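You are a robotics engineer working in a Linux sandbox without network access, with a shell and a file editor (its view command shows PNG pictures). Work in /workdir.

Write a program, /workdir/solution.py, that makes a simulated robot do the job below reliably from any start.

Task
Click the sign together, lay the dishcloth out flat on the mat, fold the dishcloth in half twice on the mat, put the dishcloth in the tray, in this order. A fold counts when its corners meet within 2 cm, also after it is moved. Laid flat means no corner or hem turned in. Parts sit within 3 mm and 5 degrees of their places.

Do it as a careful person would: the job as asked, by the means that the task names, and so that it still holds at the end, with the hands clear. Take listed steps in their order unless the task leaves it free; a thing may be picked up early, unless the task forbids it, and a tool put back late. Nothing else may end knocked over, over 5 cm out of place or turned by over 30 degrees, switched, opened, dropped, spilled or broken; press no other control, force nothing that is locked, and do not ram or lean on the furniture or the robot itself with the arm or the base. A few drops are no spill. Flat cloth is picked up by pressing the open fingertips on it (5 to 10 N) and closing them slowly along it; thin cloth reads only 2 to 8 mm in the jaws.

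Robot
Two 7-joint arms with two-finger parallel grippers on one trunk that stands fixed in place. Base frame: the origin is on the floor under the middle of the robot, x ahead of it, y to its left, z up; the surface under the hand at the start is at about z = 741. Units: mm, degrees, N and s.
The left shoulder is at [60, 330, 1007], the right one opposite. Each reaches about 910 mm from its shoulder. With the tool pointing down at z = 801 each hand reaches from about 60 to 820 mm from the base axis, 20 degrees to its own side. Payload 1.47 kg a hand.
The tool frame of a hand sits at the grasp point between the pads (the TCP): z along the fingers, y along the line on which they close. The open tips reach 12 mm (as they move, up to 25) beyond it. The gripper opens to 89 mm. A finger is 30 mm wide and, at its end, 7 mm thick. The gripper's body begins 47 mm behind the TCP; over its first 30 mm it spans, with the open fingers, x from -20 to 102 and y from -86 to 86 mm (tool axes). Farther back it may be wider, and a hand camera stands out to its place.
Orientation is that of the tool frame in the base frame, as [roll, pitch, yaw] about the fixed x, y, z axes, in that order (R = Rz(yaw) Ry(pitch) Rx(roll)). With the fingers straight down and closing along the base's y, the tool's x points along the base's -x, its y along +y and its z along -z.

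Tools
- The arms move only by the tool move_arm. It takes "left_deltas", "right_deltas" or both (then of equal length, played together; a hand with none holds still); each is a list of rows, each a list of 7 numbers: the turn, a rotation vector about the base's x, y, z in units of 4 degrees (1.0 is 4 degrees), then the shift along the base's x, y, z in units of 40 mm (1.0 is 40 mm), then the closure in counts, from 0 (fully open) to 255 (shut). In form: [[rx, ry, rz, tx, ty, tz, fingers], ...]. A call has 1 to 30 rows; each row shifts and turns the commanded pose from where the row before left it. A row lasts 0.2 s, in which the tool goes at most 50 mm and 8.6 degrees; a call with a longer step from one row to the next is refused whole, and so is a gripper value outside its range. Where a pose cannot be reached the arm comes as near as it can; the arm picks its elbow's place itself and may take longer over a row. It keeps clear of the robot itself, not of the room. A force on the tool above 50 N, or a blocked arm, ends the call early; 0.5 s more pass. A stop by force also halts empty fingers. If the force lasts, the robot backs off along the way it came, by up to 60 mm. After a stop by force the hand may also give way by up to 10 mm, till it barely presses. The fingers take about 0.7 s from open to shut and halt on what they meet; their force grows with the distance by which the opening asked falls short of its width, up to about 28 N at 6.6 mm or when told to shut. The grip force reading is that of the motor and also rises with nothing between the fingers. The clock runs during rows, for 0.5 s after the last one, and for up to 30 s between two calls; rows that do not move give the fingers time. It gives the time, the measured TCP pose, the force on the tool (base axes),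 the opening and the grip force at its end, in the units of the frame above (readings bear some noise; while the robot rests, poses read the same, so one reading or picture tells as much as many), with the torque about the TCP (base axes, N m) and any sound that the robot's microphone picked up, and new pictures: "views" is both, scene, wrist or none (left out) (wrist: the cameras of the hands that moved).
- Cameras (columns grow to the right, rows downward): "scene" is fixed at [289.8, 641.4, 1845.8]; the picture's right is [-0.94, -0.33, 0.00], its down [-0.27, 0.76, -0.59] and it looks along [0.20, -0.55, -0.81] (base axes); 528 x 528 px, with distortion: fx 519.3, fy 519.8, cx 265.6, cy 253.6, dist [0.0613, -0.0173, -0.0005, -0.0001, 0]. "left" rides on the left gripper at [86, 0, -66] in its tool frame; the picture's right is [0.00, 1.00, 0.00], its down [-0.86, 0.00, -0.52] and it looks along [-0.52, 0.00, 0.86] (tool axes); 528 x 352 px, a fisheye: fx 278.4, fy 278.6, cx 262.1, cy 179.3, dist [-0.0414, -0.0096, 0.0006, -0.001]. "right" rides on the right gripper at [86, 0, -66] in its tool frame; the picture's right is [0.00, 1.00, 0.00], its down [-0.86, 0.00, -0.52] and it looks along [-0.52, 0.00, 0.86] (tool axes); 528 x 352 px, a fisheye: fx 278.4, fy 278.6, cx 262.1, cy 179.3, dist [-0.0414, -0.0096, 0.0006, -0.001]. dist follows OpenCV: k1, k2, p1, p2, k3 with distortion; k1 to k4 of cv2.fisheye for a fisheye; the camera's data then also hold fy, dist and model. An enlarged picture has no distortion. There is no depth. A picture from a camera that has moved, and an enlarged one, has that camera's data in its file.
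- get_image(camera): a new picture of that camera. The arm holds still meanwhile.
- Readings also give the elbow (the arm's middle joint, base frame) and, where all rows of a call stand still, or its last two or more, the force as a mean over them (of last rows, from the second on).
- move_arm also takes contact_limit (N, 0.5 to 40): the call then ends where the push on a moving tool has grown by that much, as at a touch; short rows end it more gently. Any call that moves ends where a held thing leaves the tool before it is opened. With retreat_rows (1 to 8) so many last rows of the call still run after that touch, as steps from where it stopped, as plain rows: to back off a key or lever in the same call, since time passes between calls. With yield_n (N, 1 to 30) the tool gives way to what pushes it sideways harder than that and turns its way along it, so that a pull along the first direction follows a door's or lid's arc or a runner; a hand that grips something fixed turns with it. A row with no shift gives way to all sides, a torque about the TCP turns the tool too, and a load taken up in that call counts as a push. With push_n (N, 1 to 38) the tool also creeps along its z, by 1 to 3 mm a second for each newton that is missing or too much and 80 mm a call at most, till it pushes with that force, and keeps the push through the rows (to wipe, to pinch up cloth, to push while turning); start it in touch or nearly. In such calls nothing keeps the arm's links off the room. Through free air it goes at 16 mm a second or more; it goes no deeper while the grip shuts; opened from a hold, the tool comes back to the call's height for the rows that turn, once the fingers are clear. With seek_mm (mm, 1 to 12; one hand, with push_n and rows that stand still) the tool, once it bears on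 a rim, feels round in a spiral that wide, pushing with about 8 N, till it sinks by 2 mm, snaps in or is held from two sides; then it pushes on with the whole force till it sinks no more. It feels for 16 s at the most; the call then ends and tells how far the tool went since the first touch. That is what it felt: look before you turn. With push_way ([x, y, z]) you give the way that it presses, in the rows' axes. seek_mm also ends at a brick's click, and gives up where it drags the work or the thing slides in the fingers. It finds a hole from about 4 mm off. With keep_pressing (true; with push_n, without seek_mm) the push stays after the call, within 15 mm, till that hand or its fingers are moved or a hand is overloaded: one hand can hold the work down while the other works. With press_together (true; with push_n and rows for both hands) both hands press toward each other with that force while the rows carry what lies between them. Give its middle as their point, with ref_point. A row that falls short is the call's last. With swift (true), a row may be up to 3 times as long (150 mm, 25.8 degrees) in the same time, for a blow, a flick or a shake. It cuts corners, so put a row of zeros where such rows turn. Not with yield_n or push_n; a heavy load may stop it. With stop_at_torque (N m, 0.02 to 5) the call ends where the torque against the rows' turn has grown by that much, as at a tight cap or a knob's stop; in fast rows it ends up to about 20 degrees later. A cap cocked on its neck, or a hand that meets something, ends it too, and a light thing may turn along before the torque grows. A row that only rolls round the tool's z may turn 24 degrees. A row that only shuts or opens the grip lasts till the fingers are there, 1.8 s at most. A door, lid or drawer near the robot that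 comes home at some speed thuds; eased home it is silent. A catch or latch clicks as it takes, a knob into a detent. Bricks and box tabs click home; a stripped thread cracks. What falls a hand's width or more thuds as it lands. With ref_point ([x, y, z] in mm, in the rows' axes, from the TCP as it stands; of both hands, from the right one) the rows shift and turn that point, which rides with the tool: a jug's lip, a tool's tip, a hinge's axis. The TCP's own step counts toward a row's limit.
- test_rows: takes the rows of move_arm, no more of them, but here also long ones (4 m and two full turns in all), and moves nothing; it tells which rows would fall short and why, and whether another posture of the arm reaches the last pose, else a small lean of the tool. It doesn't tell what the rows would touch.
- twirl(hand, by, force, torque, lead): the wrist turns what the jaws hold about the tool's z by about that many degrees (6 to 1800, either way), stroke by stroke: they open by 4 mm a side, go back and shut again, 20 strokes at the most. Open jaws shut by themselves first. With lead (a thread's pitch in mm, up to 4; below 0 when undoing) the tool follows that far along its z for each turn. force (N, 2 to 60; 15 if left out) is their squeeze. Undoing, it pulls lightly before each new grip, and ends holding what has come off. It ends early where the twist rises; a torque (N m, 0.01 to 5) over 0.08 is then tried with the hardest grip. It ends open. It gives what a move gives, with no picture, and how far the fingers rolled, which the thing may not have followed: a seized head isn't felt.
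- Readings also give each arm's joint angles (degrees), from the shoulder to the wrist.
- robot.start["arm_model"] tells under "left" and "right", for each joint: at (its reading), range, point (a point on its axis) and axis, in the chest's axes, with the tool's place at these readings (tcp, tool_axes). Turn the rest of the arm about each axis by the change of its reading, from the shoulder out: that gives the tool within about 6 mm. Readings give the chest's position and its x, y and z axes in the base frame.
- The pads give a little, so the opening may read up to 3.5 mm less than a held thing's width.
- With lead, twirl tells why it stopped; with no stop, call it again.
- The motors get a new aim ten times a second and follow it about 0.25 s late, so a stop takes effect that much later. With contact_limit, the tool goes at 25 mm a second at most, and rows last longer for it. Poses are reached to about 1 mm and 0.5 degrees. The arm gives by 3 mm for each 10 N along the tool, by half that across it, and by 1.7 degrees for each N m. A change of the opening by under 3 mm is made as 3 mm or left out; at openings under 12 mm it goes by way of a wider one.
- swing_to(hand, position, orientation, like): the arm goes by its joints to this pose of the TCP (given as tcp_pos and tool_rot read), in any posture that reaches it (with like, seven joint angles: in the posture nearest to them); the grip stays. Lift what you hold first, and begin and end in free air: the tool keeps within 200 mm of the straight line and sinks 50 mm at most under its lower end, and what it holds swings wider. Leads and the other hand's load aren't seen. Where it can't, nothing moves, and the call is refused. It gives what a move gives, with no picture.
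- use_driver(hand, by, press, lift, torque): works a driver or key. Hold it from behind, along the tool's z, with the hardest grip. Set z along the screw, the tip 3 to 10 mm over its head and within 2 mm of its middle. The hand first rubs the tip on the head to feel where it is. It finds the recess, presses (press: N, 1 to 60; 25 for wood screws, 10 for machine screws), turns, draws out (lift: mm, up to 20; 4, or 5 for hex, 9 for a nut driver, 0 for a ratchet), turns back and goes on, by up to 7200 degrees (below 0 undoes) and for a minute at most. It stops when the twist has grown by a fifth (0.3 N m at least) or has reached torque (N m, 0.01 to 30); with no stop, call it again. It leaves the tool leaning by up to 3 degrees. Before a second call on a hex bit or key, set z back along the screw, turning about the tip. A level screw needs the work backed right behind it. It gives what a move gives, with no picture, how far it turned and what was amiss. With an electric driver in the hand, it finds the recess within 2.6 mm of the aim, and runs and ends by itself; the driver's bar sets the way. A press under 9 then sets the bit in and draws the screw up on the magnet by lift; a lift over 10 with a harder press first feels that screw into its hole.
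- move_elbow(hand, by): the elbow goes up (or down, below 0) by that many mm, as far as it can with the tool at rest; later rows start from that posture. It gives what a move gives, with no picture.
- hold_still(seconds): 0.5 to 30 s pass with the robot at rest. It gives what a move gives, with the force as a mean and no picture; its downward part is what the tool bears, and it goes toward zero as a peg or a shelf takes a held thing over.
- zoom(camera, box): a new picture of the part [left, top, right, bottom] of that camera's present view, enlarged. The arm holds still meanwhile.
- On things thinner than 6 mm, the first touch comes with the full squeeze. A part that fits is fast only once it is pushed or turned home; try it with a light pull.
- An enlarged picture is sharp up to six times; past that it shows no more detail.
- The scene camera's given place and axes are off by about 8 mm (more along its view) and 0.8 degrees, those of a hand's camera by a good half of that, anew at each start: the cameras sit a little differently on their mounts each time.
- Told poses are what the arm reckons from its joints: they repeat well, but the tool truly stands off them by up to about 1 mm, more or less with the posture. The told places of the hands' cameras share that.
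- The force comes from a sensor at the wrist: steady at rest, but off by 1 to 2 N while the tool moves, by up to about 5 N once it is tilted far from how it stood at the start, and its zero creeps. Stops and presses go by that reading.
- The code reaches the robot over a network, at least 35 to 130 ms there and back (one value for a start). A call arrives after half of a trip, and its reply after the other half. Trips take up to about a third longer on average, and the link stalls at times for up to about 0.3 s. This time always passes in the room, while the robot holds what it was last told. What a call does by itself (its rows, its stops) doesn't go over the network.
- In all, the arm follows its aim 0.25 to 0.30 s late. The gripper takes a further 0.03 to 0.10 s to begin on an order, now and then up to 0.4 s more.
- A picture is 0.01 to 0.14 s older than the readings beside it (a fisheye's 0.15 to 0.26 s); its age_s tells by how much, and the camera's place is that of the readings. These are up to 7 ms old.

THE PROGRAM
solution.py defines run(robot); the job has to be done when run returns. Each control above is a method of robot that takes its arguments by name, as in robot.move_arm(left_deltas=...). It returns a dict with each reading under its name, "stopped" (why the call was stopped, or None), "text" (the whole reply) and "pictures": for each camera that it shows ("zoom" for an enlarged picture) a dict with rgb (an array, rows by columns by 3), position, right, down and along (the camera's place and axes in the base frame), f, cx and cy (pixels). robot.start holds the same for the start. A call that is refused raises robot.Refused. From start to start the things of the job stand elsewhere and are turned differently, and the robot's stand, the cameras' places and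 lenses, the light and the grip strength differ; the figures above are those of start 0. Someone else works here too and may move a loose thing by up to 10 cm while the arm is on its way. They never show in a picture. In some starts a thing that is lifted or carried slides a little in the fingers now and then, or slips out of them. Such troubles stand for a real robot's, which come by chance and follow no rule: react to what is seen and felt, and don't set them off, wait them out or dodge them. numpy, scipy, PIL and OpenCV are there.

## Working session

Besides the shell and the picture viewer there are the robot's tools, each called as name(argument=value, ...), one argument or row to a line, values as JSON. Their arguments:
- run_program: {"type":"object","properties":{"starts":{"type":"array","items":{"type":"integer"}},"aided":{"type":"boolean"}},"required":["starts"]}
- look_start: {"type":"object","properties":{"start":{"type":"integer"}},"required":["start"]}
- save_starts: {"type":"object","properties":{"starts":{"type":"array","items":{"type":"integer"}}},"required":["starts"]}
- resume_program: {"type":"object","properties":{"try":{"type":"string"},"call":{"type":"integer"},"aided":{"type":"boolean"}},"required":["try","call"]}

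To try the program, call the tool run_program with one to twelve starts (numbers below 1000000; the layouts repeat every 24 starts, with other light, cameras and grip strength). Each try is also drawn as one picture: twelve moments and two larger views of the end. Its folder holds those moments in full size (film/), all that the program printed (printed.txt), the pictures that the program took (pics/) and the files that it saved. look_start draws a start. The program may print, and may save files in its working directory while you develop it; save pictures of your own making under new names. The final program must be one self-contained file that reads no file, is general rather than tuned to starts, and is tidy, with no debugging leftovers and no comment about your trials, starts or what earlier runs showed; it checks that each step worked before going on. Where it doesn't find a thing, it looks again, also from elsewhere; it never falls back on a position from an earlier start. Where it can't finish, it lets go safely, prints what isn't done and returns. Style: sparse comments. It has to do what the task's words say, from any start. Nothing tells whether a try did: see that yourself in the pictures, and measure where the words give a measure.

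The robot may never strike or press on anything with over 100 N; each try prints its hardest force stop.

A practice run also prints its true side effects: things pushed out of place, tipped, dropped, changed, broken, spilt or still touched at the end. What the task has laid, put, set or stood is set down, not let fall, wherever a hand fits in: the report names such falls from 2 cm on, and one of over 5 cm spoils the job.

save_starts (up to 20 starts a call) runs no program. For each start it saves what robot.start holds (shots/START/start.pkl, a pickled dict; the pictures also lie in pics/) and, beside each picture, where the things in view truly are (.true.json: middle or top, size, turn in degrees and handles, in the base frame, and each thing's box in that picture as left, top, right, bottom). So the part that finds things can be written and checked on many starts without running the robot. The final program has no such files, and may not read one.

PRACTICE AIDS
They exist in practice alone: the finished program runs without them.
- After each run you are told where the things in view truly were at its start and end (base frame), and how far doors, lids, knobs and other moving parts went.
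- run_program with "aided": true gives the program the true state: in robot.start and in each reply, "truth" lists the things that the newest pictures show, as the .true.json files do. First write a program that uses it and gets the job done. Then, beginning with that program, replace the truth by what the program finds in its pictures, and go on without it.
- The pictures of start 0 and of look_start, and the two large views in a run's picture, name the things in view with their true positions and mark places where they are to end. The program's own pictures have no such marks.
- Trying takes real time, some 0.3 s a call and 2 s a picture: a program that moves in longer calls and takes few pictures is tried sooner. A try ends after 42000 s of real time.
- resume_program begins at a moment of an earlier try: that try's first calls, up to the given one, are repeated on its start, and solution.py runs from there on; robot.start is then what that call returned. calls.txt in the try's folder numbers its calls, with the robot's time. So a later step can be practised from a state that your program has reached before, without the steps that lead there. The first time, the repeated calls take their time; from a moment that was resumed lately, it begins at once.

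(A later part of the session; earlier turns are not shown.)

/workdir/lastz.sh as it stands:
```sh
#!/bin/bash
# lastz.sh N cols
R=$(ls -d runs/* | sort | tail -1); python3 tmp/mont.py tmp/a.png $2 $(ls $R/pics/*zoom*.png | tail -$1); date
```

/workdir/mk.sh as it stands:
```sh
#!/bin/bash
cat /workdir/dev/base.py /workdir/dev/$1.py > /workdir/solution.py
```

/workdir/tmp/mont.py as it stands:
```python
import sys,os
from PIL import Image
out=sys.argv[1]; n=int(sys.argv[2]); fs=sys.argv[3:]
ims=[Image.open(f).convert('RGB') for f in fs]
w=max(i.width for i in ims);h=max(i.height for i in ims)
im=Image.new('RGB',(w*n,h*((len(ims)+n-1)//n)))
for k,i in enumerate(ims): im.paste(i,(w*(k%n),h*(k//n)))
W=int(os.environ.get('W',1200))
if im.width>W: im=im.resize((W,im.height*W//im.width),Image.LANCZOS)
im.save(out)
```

resume_program(
  try="029_start12",
  call=31,
  aided=true,
)

```text
start 12: the program ran to its end; ended at 99 s after 18 calls; force stops 0; side effects: none; picture: runs/037_start12/film.png
truly, at the start (base frame, mm): card frame middle [670.0, -179.0, 768.0], turned 164.0 degrees; offer card middle [667.0, 197.0, 778.0], turned -78.0 degrees; header clip middle [578.0, 326.0, 755.0], turned 92.0 degrees; sign post middle [657.0, -271.0, 749.0], turned -3.0 degrees; sign post middle [686.0, -101.0, 749.0], turned -130.0 degrees; dishcloth middle [389.0, 295.0, 738.0], its own corners [[229.0, 465.0, 707.0], [228.0, 188.0, 672.0], [565.0, 133.0, 742.0], [595.0, 389.0, 745.0]], 91% lying open; mat top [440.0, -50.0, 741.0], turned -90.0 degrees; show tray top [509.0, -455.0, 744.0], turned -94.0 degrees; card block middle [665.0, 196.0, 750.0], turned -78.0 degrees; sign foot middle [665.0, 50.0, 752.0], turned -90.0 degrees; tray middle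 [509.0, -455.0, 771.0], turned -94.0 degrees
truly, at the end (base frame, mm): card frame middle [670.0, -179.0, 768.0], turned 164.0 degrees; offer card middle [667.0, 197.0, 778.0], turned -78.0 degrees; header clip middle [578.0, 326.0, 755.0], turned 92.0 degrees; sign post middle [657.0, -271.0, 749.0], turned -3.0 degrees; sign post middle [686.0, -101.0, 749.0], turned -130.0 degrees; dishcloth middle [412.0, -12.0, 746.0], its own corners [[472.0, -107.0, 743.0], [475.0, -100.0, 744.0], [478.0, -117.0, 744.0], [482.0, -103.0, 755.0]], 28% lying open; mat top [440.0, -50.0, 741.0], turned -90.0 degrees; show tray top [509.0, -455.0, 744.0], turned -94.0 degrees; tray middle [509.0, -455.0, 771.0], turned -94.0 degrees; card block middle [665.0, 196.0, 750.0], turned -78.0 degrees; sign foot middle [665.0, 50.0, 752.0], turned -90.0 degrees
CFG a=55,a1=48,d=32,d1=45,rel=14,t1=15,H=125
start t 69.9 cloth [[462, -256, 743], [465, -249, 744], [477, 151, 743], [477, 147, 742]] 0.54 760.0 w 88.7 88.7 {}
lever 6.5 t0 2.44 z 766.1
 t 79.8 left [423.4, 120.0, 767.3] [175.1, -0.2, -1.7] F [-0.6, 2.8, 11.7] T [0.01, 0.02, 0.01] w 7.5 18.3 q [29.9, 12.0, -0.7, 141.5, 10.6, 24.5, 18.0] stop None
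s t 83.9 cloth [[477, -121, 743], [481, -114, 744], [478, 257, 786], [475, 261, 782]] 0.49 795.0 w 7.5 88.7 {}
 t 90.3 left [429.3, -78.0, 774.0] [-165.1, 0.1, -2.0] F [-0.8, 0.4, 0.0] T [-0.08, -0.08, -0.02] w 7.1 17.4 q [47.0, 38.0, 5.2, 95.2, -14.9, 59.5, 58.4] stop None
end t 90.3 cloth [[472, -107, 743], [475, -100, 744], [483, -66, 755], [483, -65, 753]] 0.26 769.0 w 7.1 88.7 {}
done t 95.6 cloth [[472, -107, 743], [475, -100, 744], [478, -117, 744], [482, -103, 755]] 0.28 764.0 w 88.7 88.7 {}
[[ -4.75  -0.25  -3.5 ]
 [ -1.75   6.75  -2.5 ]
 [  1.25 -10.25  -2.5 ]
 [  5.25   3.75   8.5 ]] 18.24828759089466
```

```bash
cd /workdir && ./mk.sh e29; tail -1 $(ls -d runs/* | tail -1)/calls.txt
```

```text
49 99.4 s move_arm
```

resume_program(
  try="037_start12",
  call=49,
  aided=true,
)

```text
start 12: the program ran to its end; ended at 137 s after 24 calls; force stops 0; side effects: none; picture: runs/038_start12/film.png
truly, at the start (base frame, mm): card frame middle [670.0, -179.0, 768.0], turned 164.0 degrees; offer card middle [667.0, 197.0, 778.0], turned -78.0 degrees; header clip middle [578.0, 326.0, 755.0], turned 92.0 degrees; sign post middle [657.0, -271.0, 749.0], turned -3.0 degrees; sign post middle [686.0, -101.0, 749.0], turned -130.0 degrees; dishcloth middle [389.0, 295.0, 738.0], its own corners [[229.0, 465.0, 707.0], [228.0, 188.0, 672.0], [565.0, 133.0, 742.0], [595.0, 389.0, 745.0]], 91% lying open; mat top [440.0, -50.0, 741.0], turned -90.0 degrees; show tray top [509.0, -455.0, 744.0], turned -94.0 degrees; card block middle [665.0, 196.0, 750.0], turned -78.0 degrees; sign foot middle [665.0, 50.0, 752.0], turned -90.0 degrees; tray middle [509.0, -455.0, 771.0], turned -94.0 degrees
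truly, at the end (base frame, mm): card frame middle [670.0, -179.0, 768.0], turned 164.0 degrees; offer card middle [667.0, 197.0, 778.0], turned -78.0 degrees; header clip middle [578.0, 326.0, 755.0], turned 92.0 degrees; sign post middle [657.0, -271.0, 749.0], turned -3.0 degrees; sign post middle [686.0, -101.0, 749.0], turned -130.0 degrees; dishcloth middle [415.0, -429.0, 761.0], its own corners [[337.0, -352.0, 741.0], [339.0, -361.0, 741.0], [604.0, -415.0, 745.0], [602.0, -405.0, 753.0]], 37% lying open; mat top [440.0, -50.0, 741.0], turned -90.0 degrees; show tray top [509.0, -455.0, 744.0], turned -94.0 degrees; tray middle [509.0, -455.0, 771.0], turned -94.0 degrees; card block middle [665.0, 196.0, 750.0], turned -78.0 degrees; stock carton middle [870.0, -570.0, 795.0], turned -90.0 degrees; sign foot middle [665.0, 50.0, 752.0], turned -90.0 degrees
CFG a=50,d=38,th=4.5,F=11,dt=2,Lh=180,end=70,rel=12
start t 99.4 cloth [[472, -107, 743], [475, -100, 744], [478, -117, 744], [482, -103, 755]] 0.28 764.0 w 88.7 88.7 {}
lever 12.4 t0 4.86 z 766.3
lever 10.9 t0 4.61 z 766.3
lever 8.2 t0 4.40 z 766.2
 t 112.2 right [430.1, -80.5, 768.9] [-173.6, -0.4, -0.2] F [-0.5, -2.9, 10.9] T [-0.03, -0.02, -0.01] w 4.1 6.7 q [29.6, 15.0, 3.3, 137.1, 10.5, 24.5, 23.5] stop None
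 t 117.2 right [426.7, -37.2, 983.1] [180.0, 0.2, -0.1] F [0.3, 0.3, 0.0] T [-0.03, 0.05, -0.01] w 3.1 3.5 q [36.1, -0.6, 2.5, 114.9, 0.2, 65.8, 38.6] stop None
hang t 117.2 cloth [[468, -101, 743], [471, -96, 744], [458, -66, 967], [481, -55, 964]] 0.19 980.0 w 88.7 3.1 {}
 t 123.2 right [270.6, -437.6, 1017.4] [-179.8, -0.1, 85.9] F [0.3, 0.5, 0.2] T [-0.07, 0.06, 0.0] w 3.1 4.4 q [29.2, -64.8, -33.9, 145.3, -30.2, 94.7, -75.3] stop None
hang t 123.2 cloth [[340, -309, 742], [338, -316, 742], [300, -403, 998], [289, -383, 1005]] 0.19 1013.0 w 88.7 3.1 {}
 t 130.7 right [574.9, -458.7, 775.6] [179.8, 0.0, 86.0] F [-0.8, 0.6, 4.2] T [0.02, 0.09, 0.0] w 4.4 7.4 q [115.5, -44.9, -123.5, 111.2, -48.7, 51.6, -68.4] stop None
end t 130.7 cloth [[337, -353, 742], [339, -361, 741], [606, -426, 745], [592, -406, 771]] 0.36 814.0 w 88.7 4.4 {}
done t 136.4 cloth [[337, -352, 741], [339, -361, 741], [604, -415, 745], [602, -405, 753]] 0.37 815.0 w 88.7 88.4 {}
[[-133.5    31.25   -4.  ]
 [-131.5    22.25   -4.  ]
 [ 133.5   -31.75    0.  ]
 [ 131.5   -21.75    8.  ]] 274.36107595648474
```

```bash
cd /workdir && W=1500 ./lastz.sh 6 3
```

```text
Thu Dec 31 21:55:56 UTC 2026
```

View /workdir/tmp/a.png

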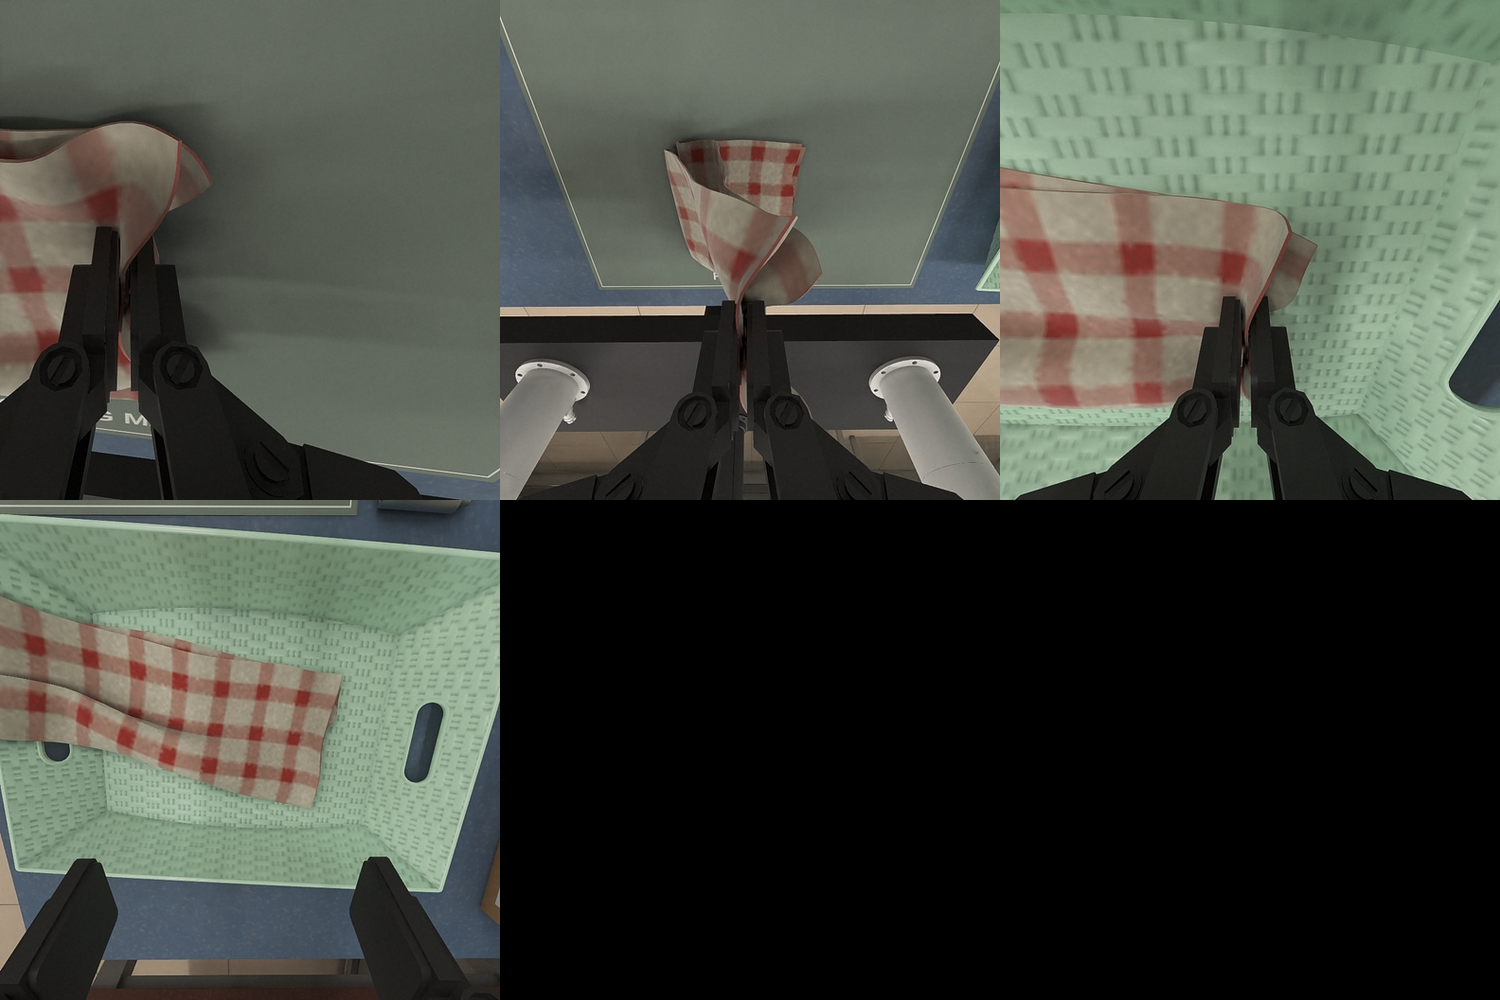

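```bash
cd /workdir; ls; ls dev tmp runs | head -120; cat dev/base.py
```

```text
dev
lastz.sh
lastz2.sh
mk.sh
pics
runs
shots
solution.py
start0
tmp
dev:
base.py
cfgs.txt
e1.py
e10.py
e11.py
e12.py
e13.py
e14.py
e15.py
e16.py
e17.py
e18.py
e19.py
e2.py
e20.py
e21.py
e22.py
e23.py
e24.py
e25.py
e26.py
e27.py
e28.py
e29.py
e3.py
e4.py
e5.py
e6.py
e7.py
e8.py
e9.py
patch1.py

runs:
003_start3
004_start3
005_start3
006_start0
006_start12
007_start12
007_start19
007_start20
007_start7
008_start12
009_start12
010_start12
011_start12
012_start12
013_start12
014_start12
015_start12
016_start12
017_start12
018_start12
019_start12
020_start12
021_start12
022_start12
023_start12
024_start12
025_start12
026_start12
027_start12
028_start12
029_start12
030_start12
031_start12
032_start12
033_start12
034_start12
035_start12
036_start12
037_start12
038_start12

tmp:
a.png
mont.py
scenes0.png
scenes1.png
scenes2.png
scenes3.png
summ.py
t.py
import numpy as np, cv2, pickle, time
from scipy.spatial.transform import Rotation as Rot
np.set_printoptions(precision=2, suppress=True, linewidth=200)
def unit(v):
    v=np.asarray(v,float); return v/np.linalg.norm(v)
def rotv(axis,deg): return Rot.from_rotvec(unit(axis)*np.radians(deg)).as_matrix()
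def rpy(a): return Rot.from_euler('xyz',a,degrees=True).as_matrix()
def torpy(R): return Rot.from_matrix(R).as_euler('xyz',degrees=True).tolist()
DOWN=np.diag([-1.,1,-1])
def down(yaw=0,pitch=0,roll=0):
    # pitch>0: fingers point away from the camera side (outwards for yaw 0)
    return rotv([0,0,1],yaw)@rotv([0,1,0],-pitch)@rotv([1,0,0],roll)@DOWN
class Bot:
    def __init__(s,robot):
        s.r=robot; s.last=robot.start; s.grip={}; s.log=[]; s.cmd={h:s.pose(h) for h in ('left','right')}
        s.kin={h:Kin(pickle.load(open('/workdir/shots/0/start.pkl','rb')),h) for h in ('left','right')}
        for h in ('left','right'):
            w=s.last[h+'_gripper_width']; s.grip[h]=0 if w>87 else (255 if s.last[h+'_finger_force']>5 else (89-w)/89*255)
    def pose(s,h): return np.array(s.last[h+'_tcp_pos']),rpy(s.last[h+'_tool_rot'])
    def note(s,r):
        if 'time' in r and 'left_tcp_pos' in r: s.last=r
        s.log.append(r); return r
    def rows(s,h,p,R,grip,n):
        p0,R0=s.cmd[h]; p=p0 if p is None else np.asarray(p,float); R=R0 if R is None else R
        rv=Rot.from_matrix(R@R0.T).as_rotvec(degrees=True); d=p-p0
        s.cmd[h]=(p,R)
        g0=s.grip[h]; g=g0 if grip is None else grip
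        return [[*(rv/n/4),*(d/n/40),float(g)] for i in range(n)]
    def need(s,h,p,R,step,turn):
        p0,R0=s.cmd[h]; p=p0 if p is None else np.asarray(p,float); R=R0 if R is None else R
        return int(max(1,np.ceil(np.linalg.norm(p-p0)/step),np.ceil(np.degrees(Rot.from_matrix(R@R0.T).magnitude())/turn)))
    def move(s,h,p=None,R=None,grip=None,step=30,turn=7,n=None,views='none',tail=0,**kw):
        n=n or s.need(h,p,R,step,turn)
        rows=s.rows(h,p,R,grip,n)
        if grip is not None: s.grip[h]=grip
        rows+=[[0]*6+[float(s.grip[h])]]*tail
        for i in range(0,len(rows),30):
            r=s.note(s.r.move_arm(**{h+'_deltas':rows[i:i+30]},views=views if i+30>=len(rows) else 'none',**kw))
            if r['stopped']: break
        if r['stopped'] or 'push_n' in kw or 'yield_n' in kw: s.cmd[h]=s.pose(h)
        return r
    def swing(s,h,p,R,like=None):
        q=s.kin[h].solve(p,R)[0] if like is None else like
        r=s.note(s.r.swing_to(hand=h,position=list(map(float,p)),orientation=torpy(R),like=list(map(float,q)))); s.cmd[h]=(np.array(p,float),R); return r
    def both(s,L,Rr,step=30,turn=7,n=None,views='none',**kw):
        n=n or max(s.need('left',L[0],L[1],step,turn),s.need('right',Rr[0],Rr[1],step,turn))
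        a=s.rows('left',*L,n); b=s.rows('right',*Rr,n)
        if L[2] is not None: s.grip['left']=L[2]
        if Rr[2] is not None: s.grip['right']=Rr[2]
        for i in range(0,n,30):
            r=s.note(s.r.move_arm(left_deltas=a[i:i+30],right_deltas=b[i:i+30],views=views if i+30>=n else 'none',**kw))
            if r['stopped']: break
        if r['stopped'] or 'push_n' in kw:
            for h in s.cmd: s.cmd[h]=s.pose(h)
        return r
    def show(s,h,tag=''):
        r=s.last; print(tag,'t',r['time'],h,r[h+'_tcp_pos'],r[h+'_tool_rot'],'F',r[h+'_ft_force'],'T',r[h+'_wrist_torque'],'w',r[h+'_gripper_width'],r[h+'_finger_force'],'q',r[h+'_joint angles'],'stop',r['stopped'])
    def extra(s):
        print('   |',' / '.join(l for l in s.last['text'].split('\n') if not l.startswith(('left_','right_','chest','time'))))
    def zoom(s,cam,P,size):
        pic=s.cam(cam); u=project(pic,np.array([P],float))[0]; d=np.linalg.norm(np.array(P)-pic['position']); H,W=(528,528) if cam=='scene' else (352,528)
        hw=size/2/d*pic['f']; hw=min(hw,H/2-1)
        u=np.clip(u,hw,[W-hw,H-hw])
        r=s.r.zoom(camera=cam,box=[int(u[0]-hw),int(u[1]-hw),int(u[0]+hw),int(u[1]+hw)]); s.log.append(r); return r['pictures']['zoom']
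    def cam(s,c):
        if not hasattr(s,'p0'):
            s.p0=dict(s.r.start['pictures'])
        if c not in s.p0: s.p0[c]=s.r.get_image(camera=c)['pictures'][c]
        pic=dict(s.p0[c])
        if c!='scene':
            p,R=s.pose(c); pic['position']=p+R@[86,0,-66]; pic['right']=R@[0,1,0]; pic['down']=R@[-.8567,0,-.5158]; pic['along']=R@[-.5158,0,.8567]
        return pic
    def truth(s,name):
        for r in s.log[::-1]+[s.r.start]:
            t=[t for t in r.get('truth') or [] if t['name']==name]
            if t: return t
    def save(s,name='log.pkl'): pickle.dump([s.r.start]+s.log,open(name,'wb'))
def project(pic,P):
    Q=(np.asarray(P,float)-pic['position'])@np.array([pic['right'],pic['down'],pic['along']]).T
    m=pic.get('model'); 
    if m=='fisheye':
        r=np.hypot(Q[...,0],Q[...,1])+1e-9; th=np.arctan2(r,Q[...,2]); k=pic['dist']
        d=th*(1+k[0]*th**2+k[1]*th**4+k[2]*th**6+k[3]*th**8); x=Q[...,0]*d/r; y=Q[...,1]*d/r
    else:
        x=Q[...,0]/Q[...,2]; y=Q[...,1]/Q[...,2]
        if m=='radial':
            k1,k2,p1,p2,k3=pic['dist']; r2=x*x+y*y; d=1+k1*r2+k2*r2**2+k3*r2**3
            x,y=x*d+2*p1*x*y+p2*(r2+2*x*x),y*d+p1*(r2+2*y*y)+2*p2*x*y
    return np.stack([pic['f']*x+pic['cx'],pic.get('fy',pic['f'])*y+pic['cy']],-1)

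class Kin:
    def __init__(s,st,h):
        m=st['arm_model'][h]; s.q0=np.array(m['at']); s.lim=np.array(m['range']); c=np.array(st['chest position'])
        s.pt=np.array(m['point'])+c; s.ax=np.array([unit(a) for a in m['axis']]); s.p0=np.array(m['tcp'])+c
        u,_,v=np.linalg.svd(np.array(m['tool_axes']).T); s.R0=u@v; s.h=h
        s.K=np.array([np.cross(np.eye(3),a) for a in s.ax]); s.K2=s.K@s.K
    def fk(s,q):
        d=np.radians(np.asarray(q)-s.q0); E=np.eye(3)+np.sin(d)[:,None,None]*s.K+(1-np.cos(d))[:,None,None]*s.K2
        R=np.eye(3); t=np.zeros(3); P=np.empty((7,3)); A=np.empty((7,3))
        for i in range(7):
            P[i]=R@s.pt[i]+t; A[i]=R@s.ax[i]; R=R@E[i]; t=P[i]-R@s.pt[i]
        return R@s.p0+t,R@s.R0,P,A
    def ik(s,p,R,q,it=60):
        q=np.array(q,float)
        for _ in range(it):
            pp,RR,P,A=s.fk(q); e=np.r_[p-pp,200*Rot.from_matrix(R@RR.T).as_rotvec()]; n=np.linalg.norm(e)
            if n<.2: break
            J=np.vstack([np.cross(A,pp-P).T,200*A.T]); e=e*min(1,80/n)
            q=np.clip(q+np.degrees(J.T@np.linalg.solve(J@J.T+25*np.eye(6),e)),s.lim[:,0]+2,s.lim[:,1]-2)
        return q,n
    def solve(s,p,R):
        p=np.asarray(p,float); d=p-s.pt[0]; az=np.degrees(np.arctan2(d[1],d[0]))*s.ax[0,2]; best=None
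        for q7 in (0,120,-120):
            q,n=s.ik(p,R,[az,10,0,100,0,70,q7])
            c=n+0.01*(abs(q[2])+abs(q[4]))
            if best is None or c<best[2]: best=(q,n,c)
        return best[:2]
def tip(w): return 12+13*np.sqrt(max(0,1-(w/89)**2))
def gr(w): return float(np.clip(255*(1-w/89),0,255))
def path(b,**tr):
    # tr: hand -> list of (p,R,grip) poses, one per row
    kw={k:v for k,v in tr.items() if k not in('left','right')}; rows={}
    for h in('left','right'):
        if h in tr:
            rows[h]=[]
            for p,R,g in tr[h]:
                rows[h]+=b.rows(h,p,R,g,1)
                if g is not None: b.grip[h]=g
    n=len(next(iter(rows.values()))); views=kw.pop('views','none')
    for i in range(0,n,30):
        r=b.note(b.r.move_arm(**{h+'_deltas':v[i:i+30] for h,v in rows.items()},views=views if i+30>=n else 'none',**kw))
        if r['stopped']: print('STOP',r['stopped']); break
    if r['stopped'] or 'push_n' in kw:
        for h in rows: b.cmd[h]=(b.pose(h)[0],b.cmd[h][1] if not r['stopped'] else b.pose(h)[1])
    return r
def pinch(b,h,xy,R,w=40,F=7,n=10,z=741):
    g=gr(w); t=R[:,2]; P=np.array([*xy,z])
    b.move(h,P-t*(tip(w)+40),R,grip=g,tail=1)
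    b.move(h,P-t*(tip(w)+5),R)
    path(b,**{h:[(None,None,g)]*5+[(None,None,g+(255-g)*(i+1)/n) for i in range(n)]+[(None,None,255)]*2},push_n=F)
    print('pinch',h,b.last[h+'_tcp_pos'],b.last[h+'_ft_force'],'w',b.last[h+'_gripper_width'])
def cl(b,tag=''):
    t=b.truth('dishcloth')[0]; print(tag,'t',b.last['time'],'cloth',[[int(v) for v in c] for c in t['own_corners']],t['lies_open'],t['top_z'],'w',b.last['left_gripper_width'],b.last['right_gripper_width'],{k:v for k,v in t.items() if k not in ('name','centre','corners','own_corners','lies_open','top_z','box')})
    return np.array(t['own_corners'])
def snap(b,tag='',P=None,size=600):
    r=b.r.get_image(camera='scene'); b.log.append(r)
    if P is not None: b.zoom('scene',P,size)
    return cl(b,tag)
def pinch2(b,P,R,w,d,F=6,n=8,z=741):
    g=gr(w); hs=list(P)
    for h in hs:
        if np.linalg.norm(b.cmd[h][0][:2]-P[h])>30 or not np.allclose(b.cmd[h][1],R[h],atol=.05): b.move(h,np.r_[P[h],z]-R[h][:,2]*(tip(w)+50),R[h],grip=g)
    path(b,**{h:[(np.r_[P[h],z]-R[h][:,2]*(tip(w)+k),R[h],g) for k in (40,15,5)] for h in hs})
    path(b,**{h:[(None,None,g)]*5+[(b.cmd[h][0]+np.r_[d[h],0]*(i+1)/n,None,g+(255-g)*(i+1)/n) for i in range(n)]+[(None,None,255)]*2 for h in hs},push_n=F)
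    for h in hs: print('pinch',h,b.last[h+'_tcp_pos'],b.last[h+'_ft_force'],'w',b.last[h+'_gripper_width'])
def foldmid(b,P,R,u,half,end,w=50,z=741,F=6,tag='',rel=4,lead=(70,45),clear=15,n=8):
    # u: lay direction; end: where the crease ends up, along u from the pinch
    pinch2(b,P,R,w,{h:u*0 for h in P},z=z,F=F,n=n)
    for h in P: b.zoom(h,b.pose(h)[0]-[0,0,20],130)
    S={h:b.cmd[h][0] for h in P}
    def go(pts,**kw): path(b,**{h:[(S[h]+np.r_[u*x,z],None,255) for x,z in pts] for h in P},**kw)
    H=half-w/2+clear; H2=H-lead[1]; run=H2*1.1; x0=end-w/2-run-lead[0]
    go([(0,H*t) for t in np.arange(1,13)/12]+[(x0*t,H) for t in np.arange(1,9)/8]+[(x0,H)]*3)
    snap(b,tag+' hang')
    for h in P: b.zoom(h,b.pose(h)[0]-[0,0,70],200)
    go([(x0+lead[0]*t,H-lead[1]*t) for t in np.arange(1,8)/7]+[(x0+lead[0]+run*t,H2-(H2-rel)*t) for t in np.arange(1,15)/14])
    snap(b,tag+' end')
    path(b,**{h:[(b.cmd[h][0]+np.r_[u*x/2,0],None,gr(x)) for x in (10,20,30,40,50,50)]+[(b.cmd[h][0]+np.r_[u*25,z],None,None) for z in (10,25,50,80,110)] for h in P})
    return snap(b,tag+' done')
def spread(C): return max(np.linalg.norm(a-c) for a in C for c in C)
def foldmid(b,P,R,u,half,end,w=50,z=741,F=6,tag='',rel=4,n=8,pics=True,slope=3.5,speed=16):
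    pinch2(b,P,R,w,{h:u*0 for h in P},z=z,F=F,n=n)
    if pics:
        for h in P: b.zoom(h,b.pose(h)[0]-[0,0,20],130)
    S={h:b.cmd[h][0] for h in P}
    def go(pts,**kw): path(b,**{h:[(S[h]+np.r_[u*x,z],None,255) for x,z in pts] for h in P},**kw)
    H=half+10; H1=half; H2=half-40; run=H2*0.9; lead=40*slope; x0=end-w/2-run-lead-20
    go([(0,H*t) for t in np.arange(1,13)/12]+[(x0*(1-np.cos(np.pi*t))/2,H) for t in np.arange(1,13)/12]+[(x0,H)]*3)
    snap(b,tag+' hang')
    K=np.array([(x0,H),(x0+20,H1),(x0+20+lead,H2),(x0+20+lead+run,rel)]); s=np.r_[0,np.cumsum(np.linalg.norm(np.diff(K,axis=0),axis=1))]
    ss=np.linspace(0,s[-1],min(30,int(s[-1]/speed))+1)[1:]
    go(list(zip(np.interp(ss,s,K[:,0]),np.interp(ss,s,K[:,1]))))
    snap(b,tag+' end')
    path(b,**{h:[(b.cmd[h][0]+np.r_[u*x/2,0],None,gr(x)) for x in (10,20,30,40,50,50)]+[(b.cmd[h][0]+np.r_[u*25,z],None,None) for z in (10,25,50,80,110)] for h in P})
    return snap(b,tag+' done')
def nextcfg():
    L=open('/workdir/dev/cfgs.txt').read().strip().split('\n'); open('/workdir/dev/cfgs.txt','w').write('\n'.join(L[1:])+'\n'); print('CFG',L[0]); return eval('dict(%s)'%L[0])
Z=np.array([0,0,1.])
def line(K,speed):
    K=np.array(K,float); s=np.r_[0,np.cumsum(np.linalg.norm(np.diff(K,axis=0),axis=1))]
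    ss=np.linspace(0,s[-1],int(np.ceil(s[-1]/speed))+1)[1:]
    return np.stack([np.interp(ss,s,K[:,i]) for i in range(K.shape[1])],1)
def scoop(b,h,E,U,R0,d,thick,F=11,lev=5,k=1,dt=2.5,n=10,pics=False):
    # E: point on the edge, U: outward direction
    w=d+8; g=gr(w); XX=np.cross(U,Z); t0=np.degrees(thick/(w+7)); RR=lambda t: rotv(XX,-t)@R0
    R=RR(t0); P=E-U*(d-w/2)
    b.swing(h,P+Z*110,R)
    path(b,**{h:[(P-R[:,2]*(tip(w)+k),R,g) for k in (50,30,15,6)]+[(None,None,g)]*3}); T0=np.array(b.last[h+'_wrist_torque'])
    path(b,**{h:[(None,None,g)]*6},push_n=F)
    for i in range(4):
        T=np.array(b.last[h+'_wrist_torque'])-T0; Fo=np.array(b.last[h+'_ft_force'])
        l=((T@XX)*1000-tip(w)*(Fo@U))/Fo[2]; print('lever %.1f t0 %.2f z %.1f'%(l,t0,b.pose(h)[0][2]))
        e=lev-l
        if abs(e)<4 or i==3: break
        t0+=e/20*0.7; R=RR(t0)
        path(b,**{h:[(None,R,g)]+[(None,None,g)]*4},push_n=F)
    S=b.cmd[h][0]
    tr=[(S-U*w/2*t*k,RR(t0+dt*t),gr(w*(1-t))) for t in np.arange(1,n+1)/n]
    path(b,**{h:tr+[(None,None,255)]*6},push_n=F); b.show(h)
    if pics: b.zoom(h,P,130)
    b.move(h,b.cmd[h][0]+Z*30-U*3,R0,step=8)
```

```bash
cd /workdir; cat dev/e4.py dev/e21.py dev/e28.py dev/e27.py; cat mk.sh lastz.sh
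```

```text
def rz(a): return np.array([[np.cos(np.radians(a)),-np.sin(np.radians(a))],[np.sin(np.radians(a)),np.cos(np.radians(a))]])
def slide(b,pts,R,pivot,ang,shift,w=45,F=6,step=14):
    g=gr(w); hs=list(pts)
    for h in hs: b.move(h,[*pts[h],830],R[h],grip=g)
    path(b,**{h:[([*pts[h],741+tip(w)+z],None,g) for z in (40,15,4)] for h in hs})
    path(b,**{h:[(None,None,g)]*5 for h in hs},push_n=F)
    for h in hs: b.show(h)
    n=int(max(np.linalg.norm(shift)+abs(np.radians(ang))*np.linalg.norm(pts[h]-pivot) for h in hs)/step)+1
    for k in range(0,n,30):
        tr={h:[([*(pivot+shift*t+rz(ang*t)@(pts[h]-pivot)),b.cmd[h][0][2]],rotv([0,0,1],ang*t)@R[h],g) for t in np.arange(k+1,min(n,k+30)+1)/n] for h in hs}
        path(b,**tr,push_n=F)
        for h in hs: b.show(h)
    path(b,**{h:[(b.cmd[h][0]+[0,0,z],None,g) for z in (10,30,60,90,120)] for h in hs})
def run(robot):
    b=Bot(robot)
    M=np.array(b.truth('mat')[0]['top'])
    b.swing('right',[350,-100,900],down(180)); b.swing('left',[450,450,1000],down(180))
    C=snap(b,'start')
    e=unit((C[2]-C[1])[:2]); nrm=np.array([-e[1],e[0]]); a0=np.degrees(np.arctan2(e[1],e[0]))
    s=min(360,(C[2,0]+nrm[0]*30-(M[0]-215+45))/e[0])
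    pts={'right':C[2,:2]-e*s+nrm*30,'left':C[2,:2]-e*50+nrm*30}
    R={'right':down(90+a0),'left':down(-90+a0)}
    for h in R: b.swing(h,[*pts[h],900],R[h])
    slide(b,pts,R,C[2,:2],90-a0,M[:2]+[141,200]-C[2,:2])
    b.both(([300,550,1000],None,0),([300,-500,1000],None,0))
    C=snap(b,'slid',M,700); print(C-M)
def run(robot):
    b=Bot(robot)
    C=snap(b,'start'); M=np.array(b.truth('mat')[0]['top'])
    NR,FR,FL,NL=C[:,:2]
    ex=unit(FR-NR+FL-NL); ey=unit(NL-NR+FL-FR)
    P={'right':(NR+FR)/2+ey*22,'left':(NL+FL)/2-ey*22}; yaw=np.degrees(np.arctan2(ex[1],ex[0]))
    R={'right':down(90+yaw),'left':down(-90+yaw)}
    for h in R: b.swing(h,[*P[h],850],R[h])
    C=foldmid(b,P,R,-ex,141,116,tag='f1',pics=False); print(C[0]-C[1],C[3]-C[2])
    b.zoom('left',b.pose('left')[0]-[0,0,130],300); b.zoom('right',b.pose('right')[0]-[0,0,130],300)
    b.both(([400,400,950],None,0),([400,-400,950],None,0))
    snap(b,'done',M,550)
def run(robot):
    b=Bot(robot); c=nextcfg(); h='left'
    C=snap(b,'start')
    A=(C[0]+C[1])[:2]/2; B=(C[2]+C[3])[:2]/2; ey=unit(B-A); ex=np.array([ey[1],-ey[0]])
    yaw=np.degrees(np.arctan2(ex[1],ex[0])); U=np.r_[ey,0]; XX=np.r_[ex,0]; R0=down(yaw+180)
    scoop(b,h,np.r_[B,742]-XX*c['a'],U,R0,c['d'],2.0)
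    b.move(h,b.cmd[h][0]+U*130+Z*10,step=14)
    C=snap(b,'s'); T0=b.cmd[h][0]+R0[:,2]*25; A=np.r_[(C[0]+C[1])[:2]/2,741]; T1=A-XX*c['a1']+U*c['d1']+Z*c['rel']; tr=[]
    for t in np.arange(1,29)/28:
        a=np.pi*t; R=rotv(XX,c['t1']*t)@R0; p=T0+(T1-T0)*(1-np.cos(a))/2+Z*c['H']*np.sin(a); tr.append((p-R[:,2]*25,R,255))
    path(b,**{h:tr}); b.show(h); snap(b,'end'); b.zoom(h,b.pose(h)[0],200)
    path(b,**{h:[(b.cmd[h][0]-U*x/2+Z*x/2*np.sin(np.radians(c['t1'])),None,gr(x)) for x in (12,20,30,40,50,60,70,70)]})
    path(b,**{h:[(b.cmd[h][0]-U*y+Z*z,None,None) for y,z in ((8,1),(16,3),(24,8),(30,16),(35,30))]})
    b.move(h,A-XX*75+U*10+Z*70,down(180,10),grip=0); b.zoom(h,A-XX*10,100)
    C=snap(b,'done'); print(C-C.mean(0),spread(C))
    b.move(h,[400,300,950],down(180))
def run(robot):
    b=Bot(robot); c=nextcfg(); h='right'
    C=snap(b,'start'); T=np.array([510,-458,744.]); ta=-3
    U=np.array([0,1.,0]); R0=down(180)
    E=np.array([C[:,0].mean()-68,c['y'],743])
    scoop(b,h,E,U,R0,c['d'],c['th'],pics=True,F=c['F'],dt=c['dt'])
    S=b.cmd[h][0]; D=np.array([np.cos(np.radians(ta)),np.sin(np.radians(ta)),0])
    path(b,**{h:[(S+Z*z-U*y,None,255) for y,z in line([(0,0),(40,190)],16)]}); b.show(h); snap(b,'hang'); b.zoom(h,b.pose(h)[0]-[0,0,100],250)
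    R=down(90+ta); Lh=c['Lh']
    P=T-D*235+Z*(25+Lh+75)
    b.move(h,P,R,step=22,turn=4,tail=4); b.show(h); C=snap(b,'hang')
    b.swing('left',[400,-120,900],down(-90,40)); b.zoom('left',P-Z*120,350)
    K=[(-235,Lh+75),(-235,Lh+35),(-150,Lh+30),(-90,Lh-25),(c['end'],c['rel'])]
    tr=[(T+D*x+Z*(25+z),R,255) for x,z in line(K,14)]
    path(b,**{h:tr[:18]}); b.zoom('left',T-D*120+Z*100,350)
    path(b,**{h:tr[18:]}); b.show(h); snap(b,'end'); b.zoom(h,b.pose(h)[0]-[0,0,20],250)
    path(b,**{h:[(b.cmd[h][0]+D*x/2*.5,None,gr(x)) for x in (14,22,30,40,50,50)]})
    path(b,**{h:[(b.cmd[h][0]+Z*z,None,None) for z in (8,16,30,50,80,110,140)]})
    b.move(h,T+[0,40,220],down(90,-15),grip=0); b.zoom(h,T,350)
    C=snap(b,'done'); print(C-C.mean(0),spread(C))
#!/bin/bash
cat /workdir/dev/base.py /workdir/dev/$1.py > /workdir/solution.py
#!/bin/bash
# lastz.sh N cols
R=$(ls -d runs/* | sort | tail -1); python3 tmp/mont.py tmp/a.png $2 $(ls $R/pics/*zoom*.png | tail -$1); date
```

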